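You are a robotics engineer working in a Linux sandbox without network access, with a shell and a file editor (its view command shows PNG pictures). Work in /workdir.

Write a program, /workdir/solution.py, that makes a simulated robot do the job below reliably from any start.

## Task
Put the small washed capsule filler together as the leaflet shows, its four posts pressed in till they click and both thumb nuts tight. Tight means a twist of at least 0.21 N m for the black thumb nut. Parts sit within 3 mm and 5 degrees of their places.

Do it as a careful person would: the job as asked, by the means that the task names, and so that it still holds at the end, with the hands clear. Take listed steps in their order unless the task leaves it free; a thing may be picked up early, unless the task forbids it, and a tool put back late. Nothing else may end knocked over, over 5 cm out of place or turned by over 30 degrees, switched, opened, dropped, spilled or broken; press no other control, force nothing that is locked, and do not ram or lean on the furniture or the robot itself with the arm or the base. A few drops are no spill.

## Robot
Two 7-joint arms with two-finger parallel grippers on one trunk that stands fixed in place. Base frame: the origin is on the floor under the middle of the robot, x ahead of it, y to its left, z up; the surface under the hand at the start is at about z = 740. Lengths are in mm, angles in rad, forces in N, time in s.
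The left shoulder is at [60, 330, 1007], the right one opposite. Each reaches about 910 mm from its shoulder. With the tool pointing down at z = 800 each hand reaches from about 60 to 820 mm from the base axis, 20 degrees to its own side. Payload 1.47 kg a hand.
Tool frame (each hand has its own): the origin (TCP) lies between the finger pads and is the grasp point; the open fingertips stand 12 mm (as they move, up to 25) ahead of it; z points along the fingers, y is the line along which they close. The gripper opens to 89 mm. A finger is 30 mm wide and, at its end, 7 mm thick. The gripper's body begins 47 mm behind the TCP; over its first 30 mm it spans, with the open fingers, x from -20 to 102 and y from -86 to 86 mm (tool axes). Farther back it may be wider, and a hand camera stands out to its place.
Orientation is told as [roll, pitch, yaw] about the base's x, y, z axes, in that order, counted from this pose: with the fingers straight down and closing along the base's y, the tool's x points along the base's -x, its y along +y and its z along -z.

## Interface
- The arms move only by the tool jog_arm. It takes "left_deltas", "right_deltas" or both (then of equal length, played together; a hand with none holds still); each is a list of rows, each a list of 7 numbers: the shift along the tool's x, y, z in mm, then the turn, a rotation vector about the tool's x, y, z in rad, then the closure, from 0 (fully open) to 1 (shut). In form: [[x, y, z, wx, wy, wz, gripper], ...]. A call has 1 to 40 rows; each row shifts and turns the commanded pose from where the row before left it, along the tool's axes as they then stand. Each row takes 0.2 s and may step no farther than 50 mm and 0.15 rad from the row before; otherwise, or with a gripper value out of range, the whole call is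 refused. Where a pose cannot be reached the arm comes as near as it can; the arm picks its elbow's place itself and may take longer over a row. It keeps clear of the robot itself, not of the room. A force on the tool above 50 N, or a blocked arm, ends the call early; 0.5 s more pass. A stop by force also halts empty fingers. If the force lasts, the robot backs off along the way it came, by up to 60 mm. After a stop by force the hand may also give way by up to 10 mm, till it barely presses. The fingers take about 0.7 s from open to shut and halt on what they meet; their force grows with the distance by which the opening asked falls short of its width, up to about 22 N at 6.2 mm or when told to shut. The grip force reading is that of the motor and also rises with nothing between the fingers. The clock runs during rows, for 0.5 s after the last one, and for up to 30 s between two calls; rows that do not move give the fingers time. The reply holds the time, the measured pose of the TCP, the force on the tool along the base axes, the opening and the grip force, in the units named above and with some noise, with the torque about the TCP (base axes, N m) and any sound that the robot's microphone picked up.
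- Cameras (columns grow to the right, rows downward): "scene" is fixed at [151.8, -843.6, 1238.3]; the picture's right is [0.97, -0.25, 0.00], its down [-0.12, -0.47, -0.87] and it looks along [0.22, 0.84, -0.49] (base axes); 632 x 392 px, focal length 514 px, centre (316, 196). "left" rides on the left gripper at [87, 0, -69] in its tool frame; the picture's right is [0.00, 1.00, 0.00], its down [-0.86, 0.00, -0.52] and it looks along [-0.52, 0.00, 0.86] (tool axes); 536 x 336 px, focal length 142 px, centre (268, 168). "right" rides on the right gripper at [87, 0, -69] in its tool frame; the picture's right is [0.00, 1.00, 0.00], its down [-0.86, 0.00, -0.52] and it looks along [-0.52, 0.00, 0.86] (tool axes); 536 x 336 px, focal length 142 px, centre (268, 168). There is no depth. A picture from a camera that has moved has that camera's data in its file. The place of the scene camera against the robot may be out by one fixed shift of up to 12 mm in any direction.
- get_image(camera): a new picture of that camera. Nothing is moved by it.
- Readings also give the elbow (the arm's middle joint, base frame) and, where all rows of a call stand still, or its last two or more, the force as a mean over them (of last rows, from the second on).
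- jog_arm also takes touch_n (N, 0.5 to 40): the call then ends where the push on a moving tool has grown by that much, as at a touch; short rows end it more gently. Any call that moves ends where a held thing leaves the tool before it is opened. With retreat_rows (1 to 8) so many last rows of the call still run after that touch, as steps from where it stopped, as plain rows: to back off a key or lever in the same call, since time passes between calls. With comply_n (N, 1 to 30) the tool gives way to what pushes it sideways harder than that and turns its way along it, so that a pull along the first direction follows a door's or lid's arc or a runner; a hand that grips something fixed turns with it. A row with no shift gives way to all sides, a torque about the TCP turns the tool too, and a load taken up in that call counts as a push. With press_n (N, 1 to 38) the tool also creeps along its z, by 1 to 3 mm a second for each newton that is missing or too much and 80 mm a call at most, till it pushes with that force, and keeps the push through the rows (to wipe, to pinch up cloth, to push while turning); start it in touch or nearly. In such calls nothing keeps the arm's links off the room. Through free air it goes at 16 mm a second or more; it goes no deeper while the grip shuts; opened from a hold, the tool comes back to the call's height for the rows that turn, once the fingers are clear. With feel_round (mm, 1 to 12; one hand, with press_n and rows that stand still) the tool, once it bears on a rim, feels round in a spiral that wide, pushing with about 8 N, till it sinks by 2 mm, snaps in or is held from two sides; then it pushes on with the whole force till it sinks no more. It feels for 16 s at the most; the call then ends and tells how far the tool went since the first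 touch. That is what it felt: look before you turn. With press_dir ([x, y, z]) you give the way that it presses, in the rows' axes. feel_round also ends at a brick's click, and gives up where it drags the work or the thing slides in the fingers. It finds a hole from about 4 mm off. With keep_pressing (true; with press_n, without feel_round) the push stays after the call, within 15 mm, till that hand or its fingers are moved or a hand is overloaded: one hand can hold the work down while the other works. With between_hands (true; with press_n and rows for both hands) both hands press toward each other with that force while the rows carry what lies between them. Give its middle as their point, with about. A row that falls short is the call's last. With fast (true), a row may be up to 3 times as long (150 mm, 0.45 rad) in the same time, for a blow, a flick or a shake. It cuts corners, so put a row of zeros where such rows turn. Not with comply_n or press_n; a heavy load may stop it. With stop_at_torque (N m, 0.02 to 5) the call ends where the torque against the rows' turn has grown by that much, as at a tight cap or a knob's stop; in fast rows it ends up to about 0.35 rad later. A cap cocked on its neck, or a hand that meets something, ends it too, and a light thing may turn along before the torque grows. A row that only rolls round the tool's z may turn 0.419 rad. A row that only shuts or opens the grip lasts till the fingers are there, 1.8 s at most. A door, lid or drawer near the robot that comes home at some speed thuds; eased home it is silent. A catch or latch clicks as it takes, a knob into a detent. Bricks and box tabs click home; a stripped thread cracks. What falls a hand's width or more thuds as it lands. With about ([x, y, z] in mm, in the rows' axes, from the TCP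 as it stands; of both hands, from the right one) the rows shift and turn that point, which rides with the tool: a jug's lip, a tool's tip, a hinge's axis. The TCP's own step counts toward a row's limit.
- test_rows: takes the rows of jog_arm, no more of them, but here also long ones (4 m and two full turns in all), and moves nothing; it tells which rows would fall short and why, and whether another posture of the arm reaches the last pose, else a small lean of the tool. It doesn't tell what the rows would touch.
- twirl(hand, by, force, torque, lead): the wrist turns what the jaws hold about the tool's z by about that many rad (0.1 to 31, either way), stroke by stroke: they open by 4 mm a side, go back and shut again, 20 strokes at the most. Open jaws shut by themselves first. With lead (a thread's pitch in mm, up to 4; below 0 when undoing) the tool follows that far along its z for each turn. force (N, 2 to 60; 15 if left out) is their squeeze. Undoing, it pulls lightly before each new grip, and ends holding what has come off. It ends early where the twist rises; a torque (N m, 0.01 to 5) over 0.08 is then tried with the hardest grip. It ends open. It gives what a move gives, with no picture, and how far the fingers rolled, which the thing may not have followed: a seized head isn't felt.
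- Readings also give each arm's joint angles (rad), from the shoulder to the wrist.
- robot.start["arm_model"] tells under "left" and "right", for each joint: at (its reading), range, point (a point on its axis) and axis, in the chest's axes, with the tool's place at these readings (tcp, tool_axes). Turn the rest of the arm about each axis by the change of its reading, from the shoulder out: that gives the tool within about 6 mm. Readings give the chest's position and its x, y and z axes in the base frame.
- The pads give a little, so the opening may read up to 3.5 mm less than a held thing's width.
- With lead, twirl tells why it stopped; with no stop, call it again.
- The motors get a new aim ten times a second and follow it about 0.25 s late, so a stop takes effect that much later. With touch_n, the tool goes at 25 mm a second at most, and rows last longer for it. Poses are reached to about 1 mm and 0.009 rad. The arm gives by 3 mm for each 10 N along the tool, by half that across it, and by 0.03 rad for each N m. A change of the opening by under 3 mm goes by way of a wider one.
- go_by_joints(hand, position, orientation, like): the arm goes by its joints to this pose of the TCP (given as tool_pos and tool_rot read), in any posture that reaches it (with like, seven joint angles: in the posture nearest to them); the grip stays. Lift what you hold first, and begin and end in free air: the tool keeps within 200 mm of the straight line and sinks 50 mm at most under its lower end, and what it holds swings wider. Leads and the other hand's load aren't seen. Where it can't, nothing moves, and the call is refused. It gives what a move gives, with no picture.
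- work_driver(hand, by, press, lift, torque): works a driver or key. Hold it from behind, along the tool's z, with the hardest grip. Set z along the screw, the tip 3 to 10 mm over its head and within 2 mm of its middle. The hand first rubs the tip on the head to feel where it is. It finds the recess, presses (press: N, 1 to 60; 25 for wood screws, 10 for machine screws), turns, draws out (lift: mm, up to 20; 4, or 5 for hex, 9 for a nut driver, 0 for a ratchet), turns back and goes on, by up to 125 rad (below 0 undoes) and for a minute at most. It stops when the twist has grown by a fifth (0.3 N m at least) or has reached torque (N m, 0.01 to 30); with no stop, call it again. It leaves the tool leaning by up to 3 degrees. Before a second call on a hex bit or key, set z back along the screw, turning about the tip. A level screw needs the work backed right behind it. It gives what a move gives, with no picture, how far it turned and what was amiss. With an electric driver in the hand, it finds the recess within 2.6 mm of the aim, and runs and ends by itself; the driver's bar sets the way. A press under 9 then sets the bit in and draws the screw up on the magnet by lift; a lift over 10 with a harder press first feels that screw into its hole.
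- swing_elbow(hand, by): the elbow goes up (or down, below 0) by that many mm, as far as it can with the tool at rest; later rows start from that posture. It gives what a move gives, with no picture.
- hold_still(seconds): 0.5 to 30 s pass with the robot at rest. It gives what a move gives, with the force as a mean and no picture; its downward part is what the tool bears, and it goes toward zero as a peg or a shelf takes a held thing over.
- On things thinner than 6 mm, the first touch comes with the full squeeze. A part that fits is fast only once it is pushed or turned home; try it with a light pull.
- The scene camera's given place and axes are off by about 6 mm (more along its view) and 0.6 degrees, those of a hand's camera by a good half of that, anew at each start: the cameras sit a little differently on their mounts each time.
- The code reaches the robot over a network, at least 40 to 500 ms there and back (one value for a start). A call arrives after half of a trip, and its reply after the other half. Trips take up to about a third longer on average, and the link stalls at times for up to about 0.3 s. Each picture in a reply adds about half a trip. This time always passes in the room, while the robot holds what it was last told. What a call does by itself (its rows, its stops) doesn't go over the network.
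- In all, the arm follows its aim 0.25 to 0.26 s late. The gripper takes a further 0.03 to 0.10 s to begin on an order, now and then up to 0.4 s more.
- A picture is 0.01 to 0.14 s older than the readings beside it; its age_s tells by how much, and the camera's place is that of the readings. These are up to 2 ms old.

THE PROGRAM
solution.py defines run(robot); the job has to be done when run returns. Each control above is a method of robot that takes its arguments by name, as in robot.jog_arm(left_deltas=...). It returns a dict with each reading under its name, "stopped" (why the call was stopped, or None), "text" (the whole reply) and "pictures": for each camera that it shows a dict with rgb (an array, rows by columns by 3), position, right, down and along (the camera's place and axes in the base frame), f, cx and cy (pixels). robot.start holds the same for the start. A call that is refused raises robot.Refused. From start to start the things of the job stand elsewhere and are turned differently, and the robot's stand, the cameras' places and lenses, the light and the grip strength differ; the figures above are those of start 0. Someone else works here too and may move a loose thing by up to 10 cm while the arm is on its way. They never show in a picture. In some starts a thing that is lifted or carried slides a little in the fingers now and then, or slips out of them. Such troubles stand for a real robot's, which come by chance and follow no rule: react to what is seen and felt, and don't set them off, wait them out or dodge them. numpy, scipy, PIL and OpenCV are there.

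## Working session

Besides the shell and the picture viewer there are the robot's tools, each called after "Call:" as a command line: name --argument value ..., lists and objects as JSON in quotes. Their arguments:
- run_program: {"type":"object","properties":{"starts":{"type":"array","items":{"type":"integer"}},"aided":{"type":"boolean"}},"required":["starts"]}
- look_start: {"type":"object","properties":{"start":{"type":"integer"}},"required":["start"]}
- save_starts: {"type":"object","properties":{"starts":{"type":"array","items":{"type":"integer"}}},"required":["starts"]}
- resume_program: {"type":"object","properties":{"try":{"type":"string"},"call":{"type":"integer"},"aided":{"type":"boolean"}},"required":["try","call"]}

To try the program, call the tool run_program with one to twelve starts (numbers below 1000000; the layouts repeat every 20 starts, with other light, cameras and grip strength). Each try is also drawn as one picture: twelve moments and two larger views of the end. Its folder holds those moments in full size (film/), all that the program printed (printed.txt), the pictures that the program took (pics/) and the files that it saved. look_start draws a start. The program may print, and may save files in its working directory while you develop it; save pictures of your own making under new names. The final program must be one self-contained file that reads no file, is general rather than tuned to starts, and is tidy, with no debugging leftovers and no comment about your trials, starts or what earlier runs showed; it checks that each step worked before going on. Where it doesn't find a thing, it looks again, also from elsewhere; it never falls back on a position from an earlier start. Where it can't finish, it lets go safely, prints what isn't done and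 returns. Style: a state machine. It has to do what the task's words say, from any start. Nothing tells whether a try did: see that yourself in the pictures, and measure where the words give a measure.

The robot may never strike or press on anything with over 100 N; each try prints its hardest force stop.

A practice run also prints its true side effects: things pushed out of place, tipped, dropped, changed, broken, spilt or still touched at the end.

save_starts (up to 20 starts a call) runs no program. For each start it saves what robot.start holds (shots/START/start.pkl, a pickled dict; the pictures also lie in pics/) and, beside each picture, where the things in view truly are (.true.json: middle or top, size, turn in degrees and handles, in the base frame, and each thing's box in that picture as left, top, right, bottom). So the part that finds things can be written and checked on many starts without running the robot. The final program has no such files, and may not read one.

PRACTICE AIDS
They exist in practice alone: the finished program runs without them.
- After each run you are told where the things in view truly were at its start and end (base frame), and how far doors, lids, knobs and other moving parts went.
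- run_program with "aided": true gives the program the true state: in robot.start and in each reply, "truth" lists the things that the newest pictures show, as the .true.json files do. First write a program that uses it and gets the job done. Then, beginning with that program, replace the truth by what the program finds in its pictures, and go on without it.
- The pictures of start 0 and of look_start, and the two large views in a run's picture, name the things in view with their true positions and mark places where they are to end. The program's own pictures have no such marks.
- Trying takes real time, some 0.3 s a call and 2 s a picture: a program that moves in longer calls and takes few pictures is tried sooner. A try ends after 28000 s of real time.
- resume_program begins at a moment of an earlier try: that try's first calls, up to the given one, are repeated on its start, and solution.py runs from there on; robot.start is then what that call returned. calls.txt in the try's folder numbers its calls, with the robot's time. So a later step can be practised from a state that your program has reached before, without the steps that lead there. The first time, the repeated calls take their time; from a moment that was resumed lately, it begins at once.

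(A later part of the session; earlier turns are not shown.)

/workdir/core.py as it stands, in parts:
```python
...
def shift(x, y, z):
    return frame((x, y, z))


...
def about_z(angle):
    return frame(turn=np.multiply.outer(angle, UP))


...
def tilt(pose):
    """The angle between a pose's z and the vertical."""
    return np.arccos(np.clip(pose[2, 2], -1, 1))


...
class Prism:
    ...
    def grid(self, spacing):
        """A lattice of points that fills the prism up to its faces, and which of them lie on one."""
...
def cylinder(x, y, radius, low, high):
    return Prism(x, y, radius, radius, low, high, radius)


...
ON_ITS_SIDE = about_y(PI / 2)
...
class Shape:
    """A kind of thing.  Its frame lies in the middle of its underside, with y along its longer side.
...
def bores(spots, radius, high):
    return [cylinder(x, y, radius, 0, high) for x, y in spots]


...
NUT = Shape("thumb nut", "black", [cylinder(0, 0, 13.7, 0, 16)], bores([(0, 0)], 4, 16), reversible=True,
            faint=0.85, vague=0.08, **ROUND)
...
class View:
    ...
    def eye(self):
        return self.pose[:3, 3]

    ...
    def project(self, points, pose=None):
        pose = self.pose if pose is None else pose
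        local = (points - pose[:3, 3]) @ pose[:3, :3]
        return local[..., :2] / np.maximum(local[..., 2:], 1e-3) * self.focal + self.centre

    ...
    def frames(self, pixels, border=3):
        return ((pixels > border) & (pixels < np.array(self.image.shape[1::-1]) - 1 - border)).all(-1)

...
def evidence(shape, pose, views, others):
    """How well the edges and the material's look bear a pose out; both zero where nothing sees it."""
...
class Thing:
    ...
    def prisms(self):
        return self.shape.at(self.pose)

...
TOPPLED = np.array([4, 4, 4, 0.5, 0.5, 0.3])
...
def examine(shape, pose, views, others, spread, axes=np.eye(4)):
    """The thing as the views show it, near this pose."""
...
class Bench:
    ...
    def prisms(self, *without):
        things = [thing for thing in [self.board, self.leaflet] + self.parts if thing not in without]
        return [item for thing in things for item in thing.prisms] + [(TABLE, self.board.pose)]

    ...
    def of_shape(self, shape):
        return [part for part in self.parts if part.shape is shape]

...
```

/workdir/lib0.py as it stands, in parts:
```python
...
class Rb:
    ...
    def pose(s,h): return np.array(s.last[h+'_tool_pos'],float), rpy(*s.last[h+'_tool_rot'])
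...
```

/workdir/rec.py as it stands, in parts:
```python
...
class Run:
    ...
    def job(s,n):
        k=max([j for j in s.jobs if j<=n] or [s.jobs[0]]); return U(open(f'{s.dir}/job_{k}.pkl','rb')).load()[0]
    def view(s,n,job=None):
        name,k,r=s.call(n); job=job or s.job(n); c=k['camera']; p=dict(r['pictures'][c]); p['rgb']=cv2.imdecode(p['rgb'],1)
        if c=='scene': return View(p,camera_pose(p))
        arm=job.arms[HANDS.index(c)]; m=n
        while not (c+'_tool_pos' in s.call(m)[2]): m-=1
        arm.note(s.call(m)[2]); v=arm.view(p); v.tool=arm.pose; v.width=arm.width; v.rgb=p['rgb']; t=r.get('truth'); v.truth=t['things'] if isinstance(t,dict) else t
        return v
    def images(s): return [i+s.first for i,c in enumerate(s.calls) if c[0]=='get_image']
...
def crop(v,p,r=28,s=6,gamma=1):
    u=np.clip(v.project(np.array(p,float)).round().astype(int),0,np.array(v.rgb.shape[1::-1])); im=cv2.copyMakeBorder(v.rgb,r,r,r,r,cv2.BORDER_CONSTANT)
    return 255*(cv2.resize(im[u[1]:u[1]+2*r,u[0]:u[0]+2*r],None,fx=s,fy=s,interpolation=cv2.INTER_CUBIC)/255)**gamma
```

```bash
cd /workdir; grep -h -o "rss[0-9/]*" runs/029_start*/log.txt | sort -t/ -k2 -n | tail -2; ./S 029_start9 230 | grep -v "plan right direct\|plan left direct" | head -120
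```

```text
rss169/345
rss169/345
233 load shift [0.2 0.1 1.2] [-0.2 1.8 -0.0] ejector plate m1.1 [344.0 -37.9 880.2] yaw-180.0 tilt1.6 err[0.0 0.0 -1.8] tt 1
245 seen True ejector plate m0.9 [444.0 -39.5 778.4] yaw-0.0 tilt0.3 err[0.0 -0.5 0.4] tt 0 off [-0.5 -0.1 0.2]
245 >> ejector plate in place
253 cand spring m0.9 [555.9 -17.7 749.8] yaw-4.9 tilt0.0 err[-0.0 0.2 -0.1] tt 0
253 confirm True spring m1.1 [556.1 -18.3 752.6] yaw28.9 tilt3.4 err[0.1 -0.3 2.6] tt 0
261 load shift [0. 0. 0.] [0. 0. 0.] spring m0.6 [461.1 -108.3 882.3] yaw-14.7 tilt4.6 err[0.1 0.6 2.3] tt 4
277 seen True spring m0.5 [463.4 -111.0 785.7] yaw0.4 tilt2.0 off [0.6 -1.3 1.0]
277 >> spring in place
284 cand spring m0.8 [197.0 -69.8 750.5] yaw-11.8 tilt0.1 err[0.0 0.1 0.5] tt 0
284 confirm True spring m0.9 [197.0 -69.8 750.7] yaw69.8 tilt0.1 err[0.0 0.1 0.7] tt 0
291 load shift [0. 0. 0.] [0. 0. 0.] spring m0.3 [427.2 -108.7 886.5] yaw-135.6 tilt0.6 err[0.2 0.2 6.5] tt 0
302 seen True spring m1.0 [424.6 -109.5 785.2] yaw0.4 tilt1.6 err[-1.3 -0.5 0.2] tt 0 off [-2.1 -0.0 0.5]
302 >> spring in place
308 cand spring m0.9 [210.7 55.1 750.4] yaw3.1 tilt0.4 err[-0.2 0.1 0.4] tt 0
308 confirm True spring m0.9 [210.7 55.1 751.1] yaw9.8 tilt0.0 err[-0.2 0.1 1.1] tt 0
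316 load shift [0. 0. 0.] [0. 0. 0.] spring m0.6 [463.3 30.9 882.6] yaw-29.4 tilt2.8 err[0.3 0.9 1.6] tt 1
327 seen True spring m0.7 [462.8 29.8 785.8] yaw0.1 tilt0.2 err[-0.1 -0.1 0.8] tt 0 off [0.5 -0.4 1.1]
327 >> spring in place
334 cand spring m0.8 [366.6 -377.3 747.5] yaw108.9 tilt89.9 err[-0.3 -0.3 0.5] tt 90
334 confirm True spring m0.8 [366.6 -377.3 747.5] yaw109.0 tilt90.0 err[-0.3 -0.3 0.5] tt 90
356 seen True spring m1.0 [425.9 29.0 781.0] yaw-0.1 tilt0.3 err[-0.0 -0.9 -3.9] tt 0 off [-0.6 -1.2 -3.6]
356 >> spring in place
362 confirm True long plate m1.6 [284.9 -40.1 770.] yaw-0.1 tilt0.0 err[-0.0 -0.1 0.] tt 0
370 load shift [0.0 0.1 -0.2] [0.3 0.0 -0.0] long plate m1.4 [344.3 -39.8 879.6] yaw-179.6 tilt0.2 err[0.3 -0.8 -0.3] tt 0
381 seen True long plate m1.2 [444.8 -39.6 806.4] yaw-0.3 tilt3.4 err[-0.1 0.3 0.4] tt 4 off [-0.4 -0.5 5.7]
381 >> check: the long plate does not show in its place
387 confirm True long plate m1.1 [444.2 -39.7 805.9] yaw-0.4 tilt2.0 err[-0.7 0.2 -0.0] tt 4
396 load shift [-0.1 0.2 -0.3] [0.4 -1.6 0.0] long plate m1.4 [345.2 -38.6 879.7] yaw179.7 tilt1.9 err[0.2 -0.6 -0.2] tt 2
407 seen True long plate m1.2 [444.4 -39.7 806.5] yaw-0.3 tilt3.4 err[0.4 0.2 0.5] tt 4 off [-0.3 -0.5 5.8]
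407 >> check: the long plate does not show in its place
413 confirm True long plate m1.1 [444.3 -39.7 805.9] yaw-0.3 tilt1.8 err[0.3 0.3 -0.0] tt 4
425 load shift [-0.7 0.1 0.2] [-0.6 -2.0 -0.1] long plate m1.5 [343.9 -41.7 879.0] yaw-179.8 tilt2.3 err[-0.0 0.2 0.0] tt 2
437 seen True long plate m1.2 [444.5 -40.1 801.3] yaw-0.0 tilt0.2 err[-0.4 -0.1 0.3] tt 0 off [-0.1 -0.0 0.6]
437 >> long plate in place
444 confirm True washer m0.9 [446.7 -205.3 760.8] yaw-0.1 tilt0.0 err[-0.2 -0.3 -0.2] tt 0
458 load shift [0. 0. 0.] [-0. -0. -0.] washer m0.6 [445.1 -151.0 838.5] yaw-135.6 tilt1.5 err[0.1 0.9 -12.4] tt 1
468 seen True washer m0.6 [444.5 -151.5 808.3] yaw-0.1 tilt0.1 err[-0.4 0.4 0.3] tt 0 off [-0.1 0.2 0.8]
468 >> washer in place
474 confirm True washer m0.7 [446.7 -245.3 760.8] yaw-0.1 tilt0.0 err[-0.2 -0.3 -0.2] tt 0
487 load shift [0. 0. 0.] [-0. -0. -0.] washer m0.8 [444.7 70.7 854.9] yaw-89.8 tilt0.7 err[-0.2 -1.2 -0.1] tt 5
498 seen True washer m0.6 [444.4 71.8 809.7] yaw0.1 tilt0.2 err[0.4 -0.2 1.7] tt 2 off [-0.1 0.1 2.2]
498 >> washer in place
505 cand thumb nut m1.3 [436.2 -312.9 759.6] yaw-11.1 tilt0.1 
505 confirm True thumb nut m1.2 [436.2 -312.9 759.7] yaw-5.7 tilt0.0 
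512 load shift [0. 0. 0.] [0. 0. 0.] thumb nut m1.1 [444.3 -153.1 858.3] yaw-59.6 tilt1.1
524 seen True thumb nut m1.0 [444.7 -151.7 823.9] yaw0.1 tilt0.3 off [-0.2 0.5 0.9]
524 >> thumb nut in place
571 cand thumb nut m0.7 [198.9 -167.5 748.3] yaw-14.5 tilt0.1 
578 cand thumb nut m0.8 [199.2 -167.7 748.4] yaw-5.2 tilt0.0 
578 confirm True thumb nut m0.9 [199.3 -167.8 747.6] yaw-4.4 tilt0.0 
585 cand thumb nut m0.7 [198.8 -168.0 748.3] yaw15.5 tilt0.0 
585 confirm False thumb nut m0.9 [199.3 -167.8 747.6] yaw-4.4 tilt0.0 
585 >> the thumb nut is no longer where it was
597 truth
597 cand thumb nut m0.6 [151.8 -121.0 748.0] yaw-12.3 tilt0.0 
603 cand thumb nut m0.2 [154.8 -115.6 753.6] yaw-7.0 tilt90.0 
603 confirm False thumb nut m0.6 [151.8 -121.0 748.0] yaw-12.3 tilt0.0 
609 cand thumb nut m0.3 [147.0 -172.5 752.7] yaw106.9 tilt90.0 
609 confirm False thumb nut m0.5 [161.3 -148.2 753.9] yaw3.6 tilt90.0 
616 cand thumb nut m0.2 [148.5 -257.1 747.7] yaw-3.6 tilt0.1 
616 confirm False thumb nut m0.5 [155.0 -263.8 753.5] yaw0.8 tilt90.1 
646 truth
646 cand thumb nut m0.4 [412.2 12.8 788.5] yaw4.8 tilt90.0 
691 cand thumb nut m0.8 [172.3 -309.7 753.5] yaw9.1 tilt90.1 
698 cand thumb nut m0.4 [158.2 -316.7 753.4] yaw-0.1 tilt90.3 
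698 confirm False thumb nut m0.8 [172.3 -309.7 753.5] yaw9.1 tilt90.1 
704 cand thumb nut m0.6 [198.9 -168.2 747.3] yaw16.5 tilt0.1 
704 confirm False thumb nut m0.8 [201.4 -174.8 753.2] yaw-17.5 tilt90.0 
710 cand thumb nut m0.6 [159.0 -350.4 753.6] yaw-0.1 tilt90.4 
710 confirm False thumb nut m0.7 [171.9 -334.3 753.7] yaw11.0 tilt90.0 
716 confirm False thumb nut m0.6 [167.0 -366.2 748.2] yaw17.4 tilt0.2 
762 cand thumb nut m0.8 [277.5 -305.4 787.5] yaw90.6 tilt90.1 
768 cand thumb nut m0.6 [265.2 -302.7 789.4] yaw90.3 tilt90.2 
768 confirm False thumb nut m0.8 [277.5 -305.4 787.5] yaw90.6 tilt90.1 
776 confirm False thumb nut m0.5 [165.7 -447.8 747.1] yaw-21.9 tilt0.1 
822 cand thumb nut m0.9 [173.1 -450.4 754.7] yaw0.8 tilt90.0 
829 cand thumb nut m0.5 [156.3 -447.9 753.5] yaw1.9 tilt90.0 
829 confirm False thumb nut m0.9 [173.1 -450.4 754.7] yaw0.8 tilt90.0 
835 cand thumb nut m0.4 [158.2 399.6 753.4] yaw6.7 tilt90.1 
835 confirm False thumb nut m0.9 [174.8 407.9 753.8] yaw20.5 tilt90.2 
841 confirm False thumb nut m0.8 [176.5 -363.4 753.9] yaw78.5 tilt90.0 
848 cand thumb nut m0.8 [155.9 317.1 753.5] yaw0.4 tilt90.4 
848 confirm False thumb nut m0.8 [168.1 307.7 747.8] yaw-13.2 tilt0.1 
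893 cand thumb nut m0.7 [174.2 -194.5 753.2] yaw1.5 tilt90.5 
900 cand thumb nut m0.4 [198.3 -172.1 752.3] yaw80.9 tilt89.9 
900 confirm False thumb nut m0.7 [174.2 -194.5 753.2] yaw1.5 tilt90.5 
907 cand thumb nut m0.4 [158.2 -334.7 753.6] yaw-0.4 tilt90.1 
907 confirm False thumb nut m0.7 [173.9 -316.2 754.0] yaw0.0 tilt90.6 
913 cand thumb nut m0.7 [198.9 -168.1 747.5] yaw-0.7 tilt0.0 
913 confirm False thumb nut m0.7 [174.1 -143.0 753.1] yaw1.2 tilt90.5 
919 cand thumb nut m0.5 [276.3 -219.2 789.0] yaw90.3 tilt89.7 
919 confirm False thumb nut m0.7 [277.6 -217.1 786.2] yaw89.5 tilt90.1 
965 cand thumb nut m0.7 [274.7 -313.5 788.1] yaw89.7 tilt89.6 
971 cand thumb nut m0.6 [264.7 -303.9 787.9] yaw89.6 tilt90.1 
971 confirm False thumb nut m0.7 [274.7 -313.5 788.1] yaw89.7 tilt89.6 
1016 cand thumb nut m1.1 [199.4 -166.0 753.7] yaw52.1 tilt90.0 
1016 GIVE_UP thumb nut 
1016 WITHDRAW thumb nut 
1017 >> not done: thumb nut, middle plate, capping plate, guard frame, scraper card, tamper, tightening
```

View /workdir/runs/029_start0/film.png

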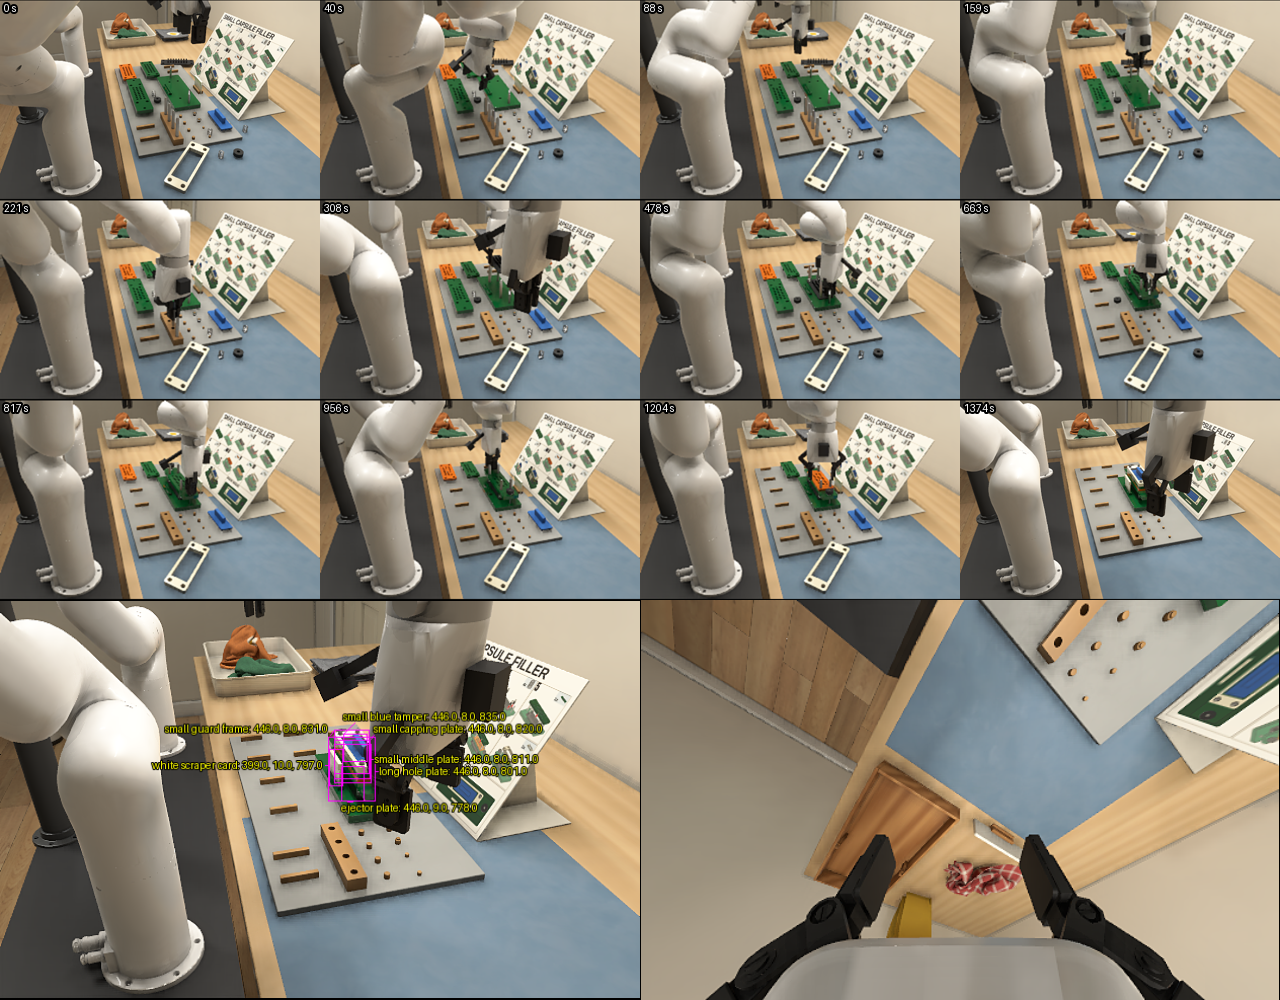

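```bash
cd /workdir; for s in 0 3 7 9 11 16; do grep -o "cpu[0-9]*" runs/029_start$s/log.txt | tail -1; stat -c '%w %y' runs/029_start$s/log.txt | cut -c12-19,47-55; done; ./L 029_start9 370 382 | cut -c1-170; ./S 029_start16 440 | head -30; ./S 029_start9 0 110 | grep -i "nut"
```

```text
cpu264
04:11:22 04:55:26
cpu168
04:11:25 04:46:53
cpu218
04:10:57 04:51:51
cpu327
04:10:55 04:41:12
cpu245
04:10:57 04:51:28
cpu722
04:10:57 04:40:06
[370 576s] load shift [0.09 0.16 -0.21] [0.3 0.07 -0.05] long plate m1.48 [344.31 -39.86 879.61] yaw-179.6 tilt0.2 err[0.31 -0.86 -0.39] tt 0 | before err[0.15 -0.96 -0.6
[370 576s] base [444.18 -39.94 752.] -0.22 moved 0.5 m1.14
[370 576s] SEAT long plate 
[371 578s] jog r 3 [444. -38. 887.5] [0. 0. -1.58] F [-0.7 -0.4 -1.6] M 0.02 w 57.9 
[372 580s] jog r 6 {'touch_n': 6.0} [444. -41.1 863.9] [0. 0. -1.58] F [0.5 -0.2 -1.7] M -0.03 w 57.9 
[373 581s] jog r 1 [443.6 -39.9 863.6] [0. 0. -1.58] F [0.1 0.5 -1.4] M -0.02 w 57.9 
[374 587s] jog r 28 {'touch_n': 6.0} [444.4 -39.8 814.8] [0. -0.01 -1.58] F [0.2 0.1 0.] M 0.06 w 57.9 {'stopped': 'row 28 (right hand): TOUCH
[375 588s] jog r 2 [444.3 -40. 814.8] [0.01 -0. -1.58] F [-0.6 0.9 -0.9] M 0.0 w 65.3 
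[376 590s] jog r 5 [445. -39.8 855.6] [0.01 -0. -1.58] F [-0.9 0.2 0.1] M -0.02 w 65.3 
[377 591s] jog r 1 [443.3 -39.8 857.5] [0. 0. -1.58] F [-0.3 0.4 -0.5] M 0.0 w 65.3 
[377 591s] CHECK long plate 
[380 592s] jog r 5 [420.3 -120.8 878.7] [0. -0.01 -1.83] F [0.1 -0.9 0.] M -0.02 w 65.3 
[381 592s] base [445.32 -39.14 752.] -0.01 moved 1.4 m1.09
[381 592s] seen True long plate m1.23 [444.84 -39.69 806.46] yaw-0.3 tilt3.4 err[-0.16 0.31 0.46] tt 4 off [-0.48 -0.55 5.76]
[381 592s] MISHAP the long plate does not show in its place
[381 592s] >> check: the long plate does not show in its place
[381 592s] RECOVER long plate 
[381 592s] CHOOSE long plate rss155/286
[381 592s] APPROACH long plate 
[382 592s] plan right direct hold 0 open 72 66 wind [2.22 2.22] goal [445.32 -39.14 794.7]
442 seen True washer m0.8 [443.6 72.1 808.1] yaw-0.1 tilt0.2 err[-0.4 0.1 0.1] tt 0 off [-0.1 0.5 0.6]
442 >> washer in place
442 plan NONE
449 cand thumb nut m0.8 [562.2 -193.2 748.3] yaw-5.0 tilt0.1 
449 confirm True thumb nut m1.1 [562.6 -193.7 754.2] yaw-16.9 tilt85.5 
449 plan NONE
449 >> approach: the thumb nut cannot be taken as it lies
449 plan NONE
455 cand thumb nut m1.1 [561.8 -194.1 752.3] yaw-4.5 tilt90.0 
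455 confirm True thumb nut m1.1 [561.8 -194.1 752.3] yaw-19.4 tilt90.0 
455 plan NONE
455 >> approach: the thumb nut cannot be taken as it lies
457 plan NONE
463 cand thumb nut m0.9 [556.9 -198.3 747.2] yaw1.2 tilt0.1 
463 confirm True thumb nut m1.1 [562.4 -192.7 752.5] yaw-33.0 tilt87.8 
463 plan NONE
463 >> approach: the thumb nut cannot be taken as it lies
463 plan NONE
469 cand thumb nut m0.9 [561.6 -193.2 753.9] yaw-3.7 tilt90.1 
469 confirm True thumb nut m1.0 [561.6 -193.3 753.4] yaw-33.6 tilt90.1 
469 plan NONE
469 >> approach: the thumb nut cannot be taken as it lies
469 plan NONE
476 cand thumb nut m1.0 [561.8 -193.1 752.1] yaw-3.8 tilt89.9 
476 confirm True thumb nut m1.2 [561.8 -193.1 752.4] yaw-34.0 tilt89.9 
476 plan NONE
476 >> approach: the thumb nut cannot be taken as it lies
476 plan NONE
482 cand thumb nut m1.0 [561.5 -193.3 753.4] yaw175.9 tilt90.1 
482 confirm True thumb nut m1.2 [562.2 -193.6 754.0] yaw156.8 tilt92.8 
84 cand thumb nut m0.6 [199.2 -167.8 748.1] yaw12.8 tilt0.0 
84 confirm False thumb nut m1.0 [199.1 -168. 748.3] yaw-19.4 tilt0.1 
90 cand thumb nut m0.3 [169.5 -229.2 753.2] yaw138.1 tilt90.0 
90 confirm False thumb nut m0.7 [172.7 -247.3 753.6] yaw-0.2 tilt89.8 
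96 cand thumb nut m0.2 [171.1 -111.8 753.1] yaw178.8 tilt90.1 
96 confirm False thumb nut m0.7 [173.8 -122.2 753.4] yaw-3.4 tilt90.3 
102 cand thumb nut m0.3 [167.0 -210.2 747.5] yaw-8.1 tilt0.1 
102 confirm False thumb nut m0.7 [169.0 -232.4 747.6] yaw6.5 tilt0.1 
```

```bash
cd /workdir; cat > /tmp/a.py <<'E'
from rec import *
R=Run('029_start9'); J=R.job(585)
ims=[]
ns=[n for n in R.images() if 572<n<=585]; print(ns)
for n in ns: 
    v=R.view(n,J); ims.append(crop(v,(199,-168,748),40,4))
R=Run('029_start16'); J=R.job(480)
ns=[n for n in R.images() if 470<n<=490][:4]; print(ns)
for n in ns: 
    v=R.view(n,J); ims.append(crop(v,(562,-194,753),40,4))
grid(ims,'v/a.png',4,1)
E
PYTHONPATH=. python3 /tmp/a.py
```

```text
Traceback (most recent call last):
  File "/tmp/a.py", line 1, in <module>
    from rec import *
  File "/workdir/rec.py", line 2, in <module>
    import pickle, glob, re, sys, numpy as np, cv2, core
ModuleNotFoundError: No module named 'cv2'
```

```bash
cd /workdir; cp /tmp/a.py a_.py; export OMP_NUM_THREADS=1; python3 a_.py
```

```text
[575, 578, 583, 585]
[473, 476, 479, 482]
```

View /workdir/v/a.png

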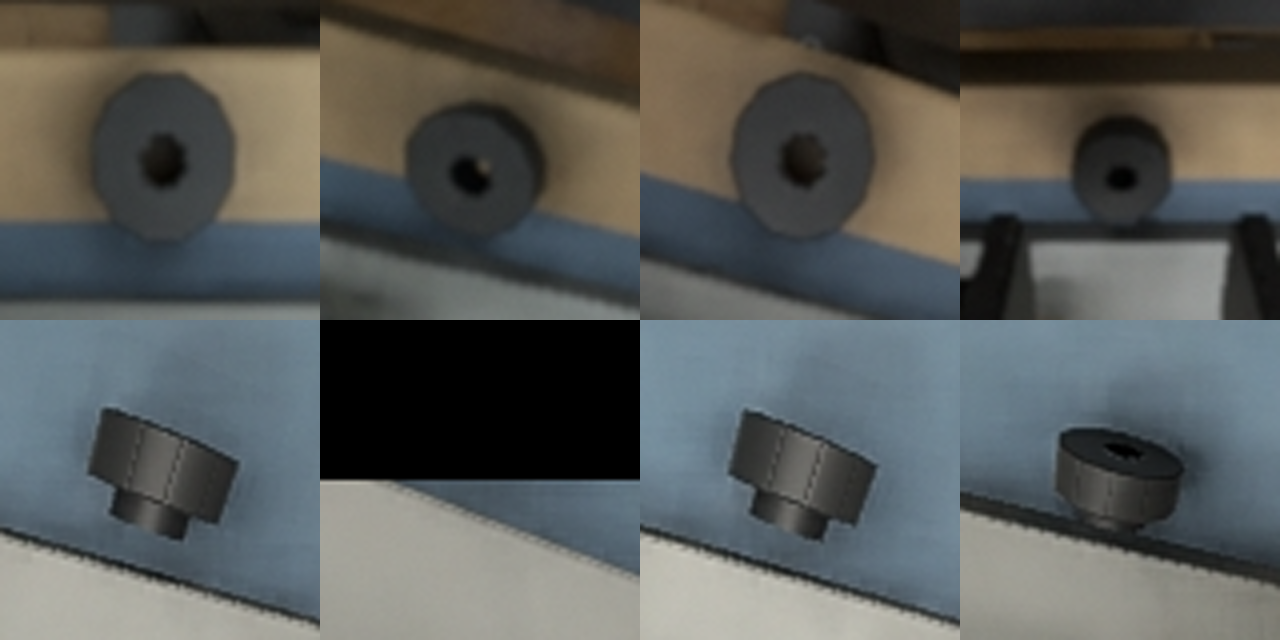

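```bash
cd /workdir
W=150 ./S 029_start7 | grep -B4 -A6 ">> \(pick\|check\|seat\|the \)" | grep -v "^--" | head -90
```

```text
288 plan right direct hold 4 open 23.0 20.0
293 cand spring m0.5 [462.5 -270.0 749.9] yaw-7.7 tilt0.0 
293 confirm True spring m0.8 [462.1 -269.3 750.6] yaw25.1 tilt4.9 
294 plan right direct hold 3 open 29.0 20.0
299 >> pick: the fingers did not get hold of the spring
302 plan right direct hold 12 open 29.0 23.0
307 cand spring m0.1 [474.3 -263.2 751.6] yaw5.9 tilt0.1 
307 confirm False spring m0.8 [462.1 -269.3 750.6] yaw25.1 tilt4.9 
307 >> the spring is no longer where it was
320 truth ((427.0, 129.0, 785.0), 3.0, 0) ((463.0, 129.0, 785.0), -120.0, 0) ((509.0, -290.0, 750.0), 7.0, 0)
320 cand spring m1.0 [510.1 -291.0 750.8] yaw2.2 tilt0.1 err[1.1 -1.0 0.8] tt 0
321 plan right direct hold 0 open 29.0 20.0
326 cand spring m1.1 [193.1 2.1 748.6] yaw-10.4 tilt0.8 err[2.1 0.1 -1.3] tt 0
326 confirm True spring m1.1 [193.2 2.2 748.3] yaw-13.8 tilt0.8 err[2.2 0.2 -1.6] tt 0
327 plan right direct hold 1 open 29.0 20.0
417 confirm True washer m1.0 [446.6 -105.2 760.8] yaw-0.2 tilt0.0 err[-0.3 -0.2 -0.2] tt 0
418 plan right direct hold 0 open 28.6 22.6
431 load shift [0. 0. 0.] [-0. -0. -0.] washer m0.6 [443.8 168.9 848.1] yaw-134.5 tilt0.3 err[-0.2 -1.0 -2.8] tt 3
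459 seen False washer m0.1 [446.0 168.3 811.6] yaw-0.1 tilt0.4 err[12.0 0.3 3.6] tt 0 off [0.4 -2.3 4.1]
459 >> check: the washer does not show in its place
460 plan right direct hold 2 open 28.6 22.6
466 cand washer m1.1 [434.0 169.0 809.4] yaw-11.9 tilt0.0 err[0.0 1.0 1.4] tt 0
466 confirm True washer m1.1 [434.0 169.0 809.3] yaw-12.4 tilt0.0 err[0.0 1.0 1.3] tt 0
467 plan right direct hold 2 open 28.6 22.6
477 >> pick: the fingers did not get hold of the washer
480 plan right direct hold 2 open 22.6 22.6
486 cand washer m1.0 [434.0 167.7 807.3] yaw-7.2 tilt0.0 err[0.0 -0.2 -0.6] tt 0
486 confirm True washer m1.0 [434.1 167.8 807.1] yaw-6.1 tilt0.1 err[0.1 -0.2 -0.8] tt 0
487 plan right direct hold 2 open 28.6 22.6
498 load shift [0. 0. 0.] [0. 0. 0.] washer m0.4 [440.2 171.0 867.] yaw179.5 tilt0.8 err[-4.7 0.0 16.] tt 0
510 seen True washer m0.6 [445.0 172.0 808.2] yaw-0.1 tilt0.2 err[0.0 0.0 0.2] tt 2 off [0.3 0.0 0.7]
584 cand thumb nut m0.9 [337.2 -268.3 747.8] yaw23.4 tilt0.1 
584 confirm True thumb nut m1.1 [337.6 -267.2 751.2] yaw41.2 tilt14.7 
585 plan right direct hold 2 open 40.8 34.8
594 load shift [0. 0. 0.] [0. 0. 0.] thumb nut m1.0 [444.5 -53.3 858.6] yaw105.2 tilt5.2
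609 >> seat: the thumb nut does not find its way
610 >> the thumb nut is caught on what guides it
617 seen True thumb nut m0.7 [442.5 -53.6 824.2] yaw-0.5 tilt0.6 off [-0.4 -0.6 1.2]
617 >> thumb nut in place
617 RUN_NUTS_DOWN thumb nut 
623 seen True thumb nut m0.9 [443.5 -53.8 823.5] yaw-0.4 tilt0.4 off [-0.6 -0.4 0.5]
677 seen True thumb nut m0.9 [443.1 -54.9 815.6] yaw-0.6 tilt0.3 off [-0.4 -0.7 -1.7]
683 seen True thumb nut m0.8 [445.0 169.5 824.1] yaw-0.9 tilt0.1 off [0.0 0.1 1.1]
954 load shift [0.5 -0.2 1.0] [-0.1 -0.9 0.6] tamper m0.9 [445.6 57.6 881.4] yaw178.1 tilt1.0 err[-0.3 -0.3 -3.6] tt 1
968 seen True tamper m0.4 [444.6 58.7 835.1] yaw-0.9 tilt0.5 err[-0.3 -0.2 0.1] tt 0 off [0.3 1.1 0.4]
968 >> tamper in place
968 WITHDRAW tamper 
969 >> the filler is together
```

```bash
cd /workdir; cat > a_.py <<'E'
from rec import *
R=Run('029_start16'); J=R.job(480)
vs=[R.view(n,J) for n in R.images() if 443<n<=490]
vs=[v for v in vs if v.frames(v.project(np.array([562,-194,753.])),25)]
print(len(vs),[v.eye.round() for v in vs])
others=J.bench.prisms(*J.bench.of_shape(NUT))
best=None
for R_,h,r in [(13.7,5,7),(13.7,6,7),(13.7,5,8),(13.7,6,8),(13.7,4,7),(13.7,6,6.5),(13.2,6,7),(13.2,5,7),(13.2,6,7.5),(13.2,7,7)]:
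    S=Shape("n","black",[cylinder(0,0,R_,h,16),cylinder(0,0,r,0,h)],bores([(0,0)],4,16),turns=24)
    p=shift(562,-194,753.3)@about_z(-0.3)@ON_ITS_SIDE@shift(0,0,-8)
    t=examine(S,p,vs,others,TOPPLED)
    print(R_,h,r,t.middle,np.degrees(tilt(t.pose)),t.pose[:3,2],np.round(evidence(S,t.pose,vs,others),2))
    if best is None or t.merit>best.merit: best=t
import inspect; print(inspect.getsource(draw))
E
python3 a_.py
```

```text
13 [array([ 561., -194.,  883.]), array([ 621., -195.,  884.]), array([ 562., -194.,  884.]), array([ 518., -152.,  888.]), array([ 563., -193.,  883.]), array([ 568., -255.,  883.]), array([ 562., -192.,  883.]), array([ 598., -145.,  884.]), array([ 562., -193.,  884.]), array([ 563., -192.,  884.]), array([ 612., -226.,  883.]), array([ 561., -194.,  885.]), array([ 548., -135.,  883.])]
13.7 5 7 [ 561.58 -193.25  752.07] 91.54638404020584 [ 1.   -0.07 -0.03] [0.57 0.73]
13.7 6 7 [ 561.04 -193.09  753.46] 93.04678902692493 [ 1.   -0.07 -0.05] [0.53 0.68]
13.7 5 8 [ 561.57 -193.22  751.78] 91.68996856497488 [ 1.   -0.07 -0.03] [0.53 0.73]
13.7 6 8 [ 561.   -193.18  753.5 ] 92.83050910476499 [ 1.   -0.07 -0.05] [0.5  0.69]
13.7 4 7 [ 562.32 -193.2   747.89] 89.862959233616 [ 1.   -0.07  0.  ] [0.36 0.74]
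13.7 6 6.5 [ 561.04 -193.07  753.6 ] 92.99290564767821 [ 1.   -0.07 -0.05] [0.53 0.68]
13.2 6 7 [ 561.04 -193.17  757.11] 92.07105075632718 [ 1.   -0.07 -0.04] [0.49 0.67]
13.2 5 7 [ 561.71 -193.17  754.69] 90.41245893316271 [ 1.   -0.07 -0.01] [0.56 0.71]
13.2 6 7.5 [ 561.04 -193.19  756.96] 92.06057511170188 [ 1.   -0.07 -0.04] [0.47 0.67]
13.2 7 7 [ 559.95 -193.02  759.68] 92.22233982729603 [ 1.   -0.07 -0.04] [0.25 0.64]
def draw(view,items,others=(),scale=3,crop=None,gamma=1):
    im=cv2.resize(np.clip(255*(view.image/255)**gamma,0,255).astype('uint8'),None,fx=scale,fy=scale,interpolation=cv2.INTER_CUBIC); allp=[]
    for shape,pose in items:
        oth=[q for s,p in list(items)+list(others) if p is not pose for q in s.at(p)]
        for s in sights_of(shape,pose,[view],oth):
            px,n=view.project_edges(placed(pose,s.points),turned(pose,s.ways)); allp.append(px)
            for a,b in zip(px,n):
                t=np.array([-b[1],b[0]])*.5
                cv2.line(im,tuple(np.round(((a-t+.5)*scale-.5)*16).astype(int).tolist()),tuple(np.round(((a+t+.5)*scale-.5)*16).astype(int).tolist()),(255,0,255),1,cv2.LINE_AA,4)
    if crop is not None:
        c=view.project(placed(items[0][1],items[0][0].middle)); c=((c+.5)*scale).astype(int); h=np.array(np.broadcast_to(crop,2))*scale
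        im=cv2.copyMakeBorder(im,h[1]*2,h[1]*2,h[0]*2,h[0]*2,cv2.BORDER_CONSTANT); c=np.clip(c+2*h,h,np.array(im.shape[1::-1])-h); im=im[c[1]-h[1]:c[1]+h[1],c[0]-h[0]:c[0]+h[0]]
    return im
```

```bash
cd /workdir; ./L 029_start7 294 300 | cut -c1-150; ./L 029_start7 419 448 | cut -c1-190;  ./L 029_start7 594 612 | cut -c1-190
```

```text
[294 444s] plan right direct hold 3 open 29.0 20.0 wind [4.8 4.85] goal [462.9 -10.01 774.7]
[294 444s] PICK spring 
[295 454s] jog r 25 [462.8 -277.7 796.3] [0.04 -0.07 1.57] F [0. 0.5 -0.6] M -0.06 w 28.8 
[296 455s] jog r 1 [464. -278.5 792.3] [0.04 -0.07 1.57] F [-0.7 0.3 -0.3] M 0.0 w 28.8 
[297 457s] jog r 6 {'touch_n': 4} [463.2 -276.9 776.1] [0.04 -0.08 1.57] F [0.5 0.7 -0.1] M 0.0 w 28.8 
[298 459s] jog r 2 [463.4 -277. 776.2] [0.04 -0.08 1.57] F [0.2 -0.2 0.7] M 0.01 w 0.3 
[299 460s] jog r 2 [463.4 -277. 776.2] [0.04 -0.08 1.57] F [-0.4 -0.4 -0.1] M -0.01 w 28.8 
[299 460s] MISHAP the fingers did not get hold of the spring
[299 460s] >> pick: the fingers did not get hold of the spring
[299 460s] RECOVER spring 
[300 462s] jog r 5 [462.3 -277.3 811.5] [0.04 -0.08 1.57] F [-0.1 1. -0.1] M 0.0 w 28.8 
[419 641s] jog r 5 [446.7 -102.8 793.4] [0. 0. -1.96] F [0.2 0.5 -0.8] M -0.05 w 28.1 
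[420 642s] jog r 1 [446.2 -105.5 794.7] [0. 0. -1.96] F [0.2 -0.2 0.3] M 0.0 w 28.1 
[421 644s] jog r 5 {'touch_n': 4} [447.9 -105.1 780.4] [0. -0. -1.97] F [0. -0.3 0.2] M 0.01 w 28.1 
[422 645s] jog r 1 [446. -104. 780.2] [0. -0. -1.97] F [-0.7 0.3 -0.6] M -0.01 w 28.1 
[423 646s] jog r 1 [447. -105.5 779.8] [0. -0. -1.97] F [-0.6 0.4 -0.2] M -0.03 w 28.1 
[424 647s] jog r 2 [447.1 -105.3 779.9] [0. -0. -1.97] F [0. 0.2 -0.3] M -0.02 w 16.3 
[425 648s] jog r 2 [447.1 -105.3 779.9] [0. -0. -1.97] F [0.8 -0.1 -0.1] M -0.02 w 14.6 
[426 649s] jog r 3 [446.9 -105.3 791.8] [0. -0. -1.97] F [-0.1 0. 0.1] M 0.0 w 14.6 
[427 650s] jog r 2 [447.2 -105.4 792.1] [0. -0. -1.97] F [-0.2 0.7 -0.1] M -0.02 w 14.6 
[428 652s] jog r 3 [446.5 -106.7 806.8] [0. -0. -1.96] F [-0.7 0.2 0.1] M 0.0 w 14.6 
[428 652s] CARRY washer 
[429 654s] jog r 10 [447.9 173.7 889.4] [0. -0. -1.97] F [0.4 0.8 0.3] M -0.03 w 14.6 
[430 656s] jog r 3 [444. 169.3 869.2] [-0. -0. -1.96] F [-0.2 0.2 1.] M -0.02 w 14.6 
[431 656s] load shift [0. 0. 0.] [-0. -0. -0.] washer m0.67 [443.8 168.91 848.11] yaw-134.5 tilt0.3 err[-0.2 -1.09 -2.89] tt 3 | before err[-0.09 -0.81 -0.9] tt 3
[431 656s] base [441.36 59.02 752.] 2.53 moved 4.3 m0.92
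[431 656s] SEAT washer 
[432 658s] jog r 3 [437.6 170.2 869.8] [0. 0.01 -1.93] F [-0.1 0.1 0.] M 0.02 w 14.6 
[433 660s] jog r 6 {'touch_n': 3} [435.5 171. 848.7] [-0. -0. -1.92] F [-1.1 0. 0.5] M 0.03 w 14.6 {'stopped': 'row 6 (right hand): TOUCH
[434 662s] jog r 1 [436.2 171.6 852.9] [0.01 0. -1.92] F [1.2 -0.2 0.] M 0.02 w 14.6 
[435 664s] jog r 1 [437.4 171. 851.6] [0.01 0. -1.92] F [-0.7 -0.5 0.5] M 0.0 w 14.6 
[436 664s] jog r 1 [435.5 170.6 852.7] [0.01 0. -1.92] F [-0.1 -1.2 -0.2] M -0.03 w 14.6 
[437 665s] jog r 1 [436.8 170.1 852.7] [0.01 0. -1.92] F [0.7 0. -1.] M 0.01 w 14.6 
[438 666s] jog r 1 [436.2 171.5 852.8] [0.01 0. -1.92] F [-0.2 0.1 -0.6] M 0.02 w 14.6 
[439 668s] jog r 6 {'touch_n': 3} [436.5 171.4 848.5] [0. 0. -1.92] F [-0.6 0.6 -0.1] M 0.01 w 14.6 {'stopped': 'row 5 (right hand): TOUCH
[440 670s] jog r 5 {'press_n': 5} [436.7 171.5 848.4] [0.01 0.01 -1.92] F [0. -1.1 6.1] M -0.03 w 14.6 
[441 670s] jog r 1 [436.4 170.9 848.5] [0. 0. -1.92] F [0.7 0.8 3.] M 0.01 w 14.6 
[442 671s] jog r 1 [436.4 170.9 848.6] [0. -0. -1.92] F [0.2 -0.6 1.] M -0.01 w 14.6 
[443 672s] jog r 1 [435.4 171.1 849.5] [0. -0. -1.92] F [-0.3 0.5 0.4] M -0.01 w 14.6 
[444 673s] jog r 1 [436.4 170.6 850.7] [0. -0. -1.92] F [-0.8 0.6 -1.4] M 0.02 w 14.6 
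[445 679s] jog r 3 {'press_n': 5, 'feel_round': 4} [441.1 170.9 842.9] [0.01 0.01 -1.92] F [0.5 0.2 0.9] M 0.05 w 14.6 {'stopped': 'row 3 (right hand): it sank and bears again, or is held fr
[446 680s] jog r 2 [441.1 170.9 842.9] [0.01 0.01 -1.92] F [0.5 0.2 0.] M -0.02 w 23.0 
[447 682s] jog r 5 [440.1 170.4 883.4] [0.01 0.01 -1.92] F [-0.5 0.4 -0.1] M 0.04 w 23.0 
[448 683s] jog r 1 [441.4 170.5 893.3] [0.01 0.01 -1.92] F [-0.5 -0.3 0.2] M 0.02 w 23.0 
[448 683s] CHECK washer 
[594 872s] load shift [0. 0. 0.] [0. 0. 0.] thumb nut m1.00 [444.55 -53.35 858.64] yaw105.2 tilt5.2 | before 
[594 872s] base [445.37 61.36 752.] 0.11 moved 2.0 m1.12
[594 872s] SEAT thumb nut 
[595 874s] jog r 1 [445.9 -50.6 881.9] [-0. -0. 1.83] F [-0.9 0. 0.5] M -0.02 w 25.9 
[596 876s] jog r 6 {'touch_n': 3} [445.1 -49.5 858.9] [-0. -0. 1.83] F [0.6 -0.1 -0.1] M 0.02 w 25.9 
[597 876s] jog r 1 [446. -50.1 858.6] [0.01 0.01 1.83] F [-0.3 0.1 -1.] M 0.02 w 25.9 
[598 877s] jog r 1 [445. -49.7 859.4] [-0. -0. 1.83] F [0.3 -0.6 0.1] M -0.04 w 25.9 
[599 878s] jog r 1 [445.2 -49.5 858.6] [-0. -0. 1.83] F [0.2 0. 0.2] M 0.01 w 25.9 
[600 879s] jog r 1 [445.5 -49.9 859.] [-0. -0. 1.83] F [0.2 -0.6 -0.5] M 0.0 w 25.9 
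[601 880s] jog r 7 {'touch_n': 3} [445.2 -51. 858.2] [-0. -0. 1.83] F [-0.2 0.4 0.7] M 0.0 w 25.9 {'stopped': 'row 3 (right hand): TOUCH
[602 882s] jog r 5 {'press_n': 5} [445.8 -50.8 858.1] [-0. 0. 1.83] F [-0.3 -0.9 4.9] M 0.05 w 25.9 
[603 883s] jog r 1 [445.2 -52.1 858.1] [-0.01 0. 1.83] F [-0.2 -0.1 0.3] M 0.02 w 25.9 
[604 884s] jog r 1 [444.7 -48.5 859.4] [0. 0. 1.84] F [-0.1 0.1 -0.8] M 0.0 w 25.9 
[605 885s] jog r 1 [445.2 -49.6 859.7] [0.01 0. 1.84] F [-0.2 0.3 0.8] M 0.02 w 25.9 
[606 891s] jog r 3 {'press_n': 5, 'feel_round': 4} [447.3 -52.9 851.5] [0.01 0.01 1.84] F [-0.3 -0.1 0.] M 0.0 w 25.9 {'stopped': 'row 3 (right hand): it sank and bears again, or is held fro
[607 892s] jog r 3 {'touch_n': 3} [447.4 -52.9 851.5] [0.01 0.01 1.84] F [0.3 -0.1 -0.5] M -0.05 w 25.9 {'stopped': 'row 3 (right hand): TOUCH
[608 894s] jog r 5 {'press_n': 5} [447.5 -53. 851.4] [0.01 0.01 1.84] F [-1.9 -0.1 4.4] M 0.02 w 25.9 
[609 911s] jog r 3 {'press_n': 5, 'feel_round': 4} [442.9 -53.4 850.2] [-0. -0.01 1.82] F [-1.1 3.2 6.9] M -0.01 w 25.9 {'the right tool went since the first touch': '[-4.6, -0.6, -1.2]'}
[609 911s] MISHAP the thumb nut does not find its way
[609 911s] >> seat: the thumb nut does not find its way
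[609 911s] RECOVER thumb nut 
[610 912s] jog r 6 {'touch_n': 3} [442.8 -53.5 850.3] [-0.01 -0.01 1.82] F [1.6 1.7 -0.2] M 0.01 w 25.9 {'stopped': 'row 3 (right hand): TOUCH
[610 912s] >> the thumb nut is caught on what guides it
[611 913s] jog r 2 [442.6 -56.1 850.1] [-0. -0. 1.81] F [-0.6 -0.5 0.8] M 0.0 w 35.0 
[612 915s] jog r 5 [442.4 -56.5 886.6] [-0. -0. 1.81] F [0.1 0.2 -0.8] M 0.0 w 35.0 
```

```bash
cd /workdir; cat > a_.py <<'E'
from rec import *
R=Run('029_start9'); J=R.job(381)
ims=[]
for n in [n for n in R.images() if 377<n<=387][:4]: 
    v=R.view(n,J); ims.append(cv2.resize(v.rgb,None,fx=1.2,fy=1.2))
grid(ims,'v/a.png',2,1)
E
python3 a_.py; ./L 029_start9 397 402 | cut -c1-170;./L 029_start9 426 433 | cut -c1-170; grep -h "touch_n': 6.0" runs/029_start*/log.txt | grep "TOUCH\|changed by" | cut -c1-120
```

```text
[397 618s] jog r 3 [445.5 -39.1 886.6] [0.01 0.03 -1.57] F [0.6 0.2 -1.2] M 0.0 w 57.8 
[398 620s] jog r 6 {'touch_n': 6.0} [442.7 -39.8 863.4] [0.01 0.03 -1.58] F [0.6 -0.3 -0.5] M 0.0 w 57.8 
[399 621s] jog r 1 [444.4 -39.8 863.2] [0.01 0.03 -1.58] F [-0.6 0.2 -0.8] M -0.03 w 57.8 
[400 627s] jog r 28 {'touch_n': 6.0} [444.3 -40.1 813.9] [0.01 0.03 -1.57] F [0.2 0.8 1.] M 0.04 w 57.8 {'stopped': 'row 28 (right hand): TOUCH
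[401 628s] jog r 2 [443.9 -41. 813.9] [0.01 0.03 -1.57] F [-0.6 -0.3 -0.2] M -0.01 w 65.8 
[402 630s] jog r 5 [444.2 -40.8 853.8] [0.01 0.03 -1.57] F [0.6 0.1 0.4] M 0.02 w 65.8 
[426 656s] jog r 3 [445.1 -25.3 887.1] [-0.01 0.04 -1.57] F [0.6 0.3 -1.1] M 0.0 w 58.0 
[427 658s] jog r 7 {'touch_n': 6.0} [443.9 -26.2 861.3] [-0.01 0.03 -1.58] F [-0.1 0.7 -2.5] M 0.0 w 58.0 
[428 658s] jog r 1 [443.9 -26.1 863.2] [-0.01 0.03 -1.57] F [-1. 0.2 -1.4] M -0.02 w 58.0 
[429 664s] jog r 28 {'touch_n': 6.0} [443.9 -26.5 820.9] [-0.01 0.04 -1.57] F [-0.3 0.5 3.1] M -0.12 w 58.0 {'stopped': 'row 24 (right hand): TOUCH
[430 665s] jog r 5 {'press_n': 8.0} [444. -26.7 815.3] [-0.01 0.02 -1.57] F [3. 1.2 1.6] M 0.02 w 58.0 
[431 667s] jog r 2 [444. -26.6 815.] [-0.01 0.02 -1.57] F [-0.5 0.5 -0.8] M 0.0 w 65.6 
[432 668s] jog r 5 [442.9 -27.6 853.] [-0.01 0.04 -1.57] F [-0.1 1. 1.] M 0.05 w 65.6 
[433 669s] jog r 1 [444.6 -26. 858.4] [-0.01 0.02 -1.58] F [-0.2 -0.5 -1.2] M 0.04 w 65.6 
[433 669s] CHECK long plate 
[784 1429s]     jog l 13 {'touch_n': 6.0} [544.4  10.  853.6] [-0.   -0.01  1.57] F [ 1.8  2.4 -0.9] M -0.04 w 57.7 {'st
[384 590s]     jog r 28 {'touch_n': 6.0} [545.1   9.9 815.2] [ 0.   -0.01 -1.56] F [-0.5  0.4  0.9] M -0.01 w 58.1 {'sto
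[374 587s]     jog r 28 {'touch_n': 6.0} [444.4 -39.8 814.8] [ 0.   -0.01 -1.58] F [0.2 0.1 0. ] M 0.06 w 57.9 {'stopped
[400 627s]     jog r 28 {'touch_n': 6.0} [444.3 -40.1 813.9] [ 0.01  0.03 -1.57] F [0.2 0.8 1. ] M 0.04 w 57.8 {'stopped
[429 664s]     jog r 28 {'touch_n': 6.0} [443.9 -26.5 820.9] [-0.01  0.04 -1.57] F [-0.3  0.5  3.1] M -0.12 w 58.0 {'sto
```

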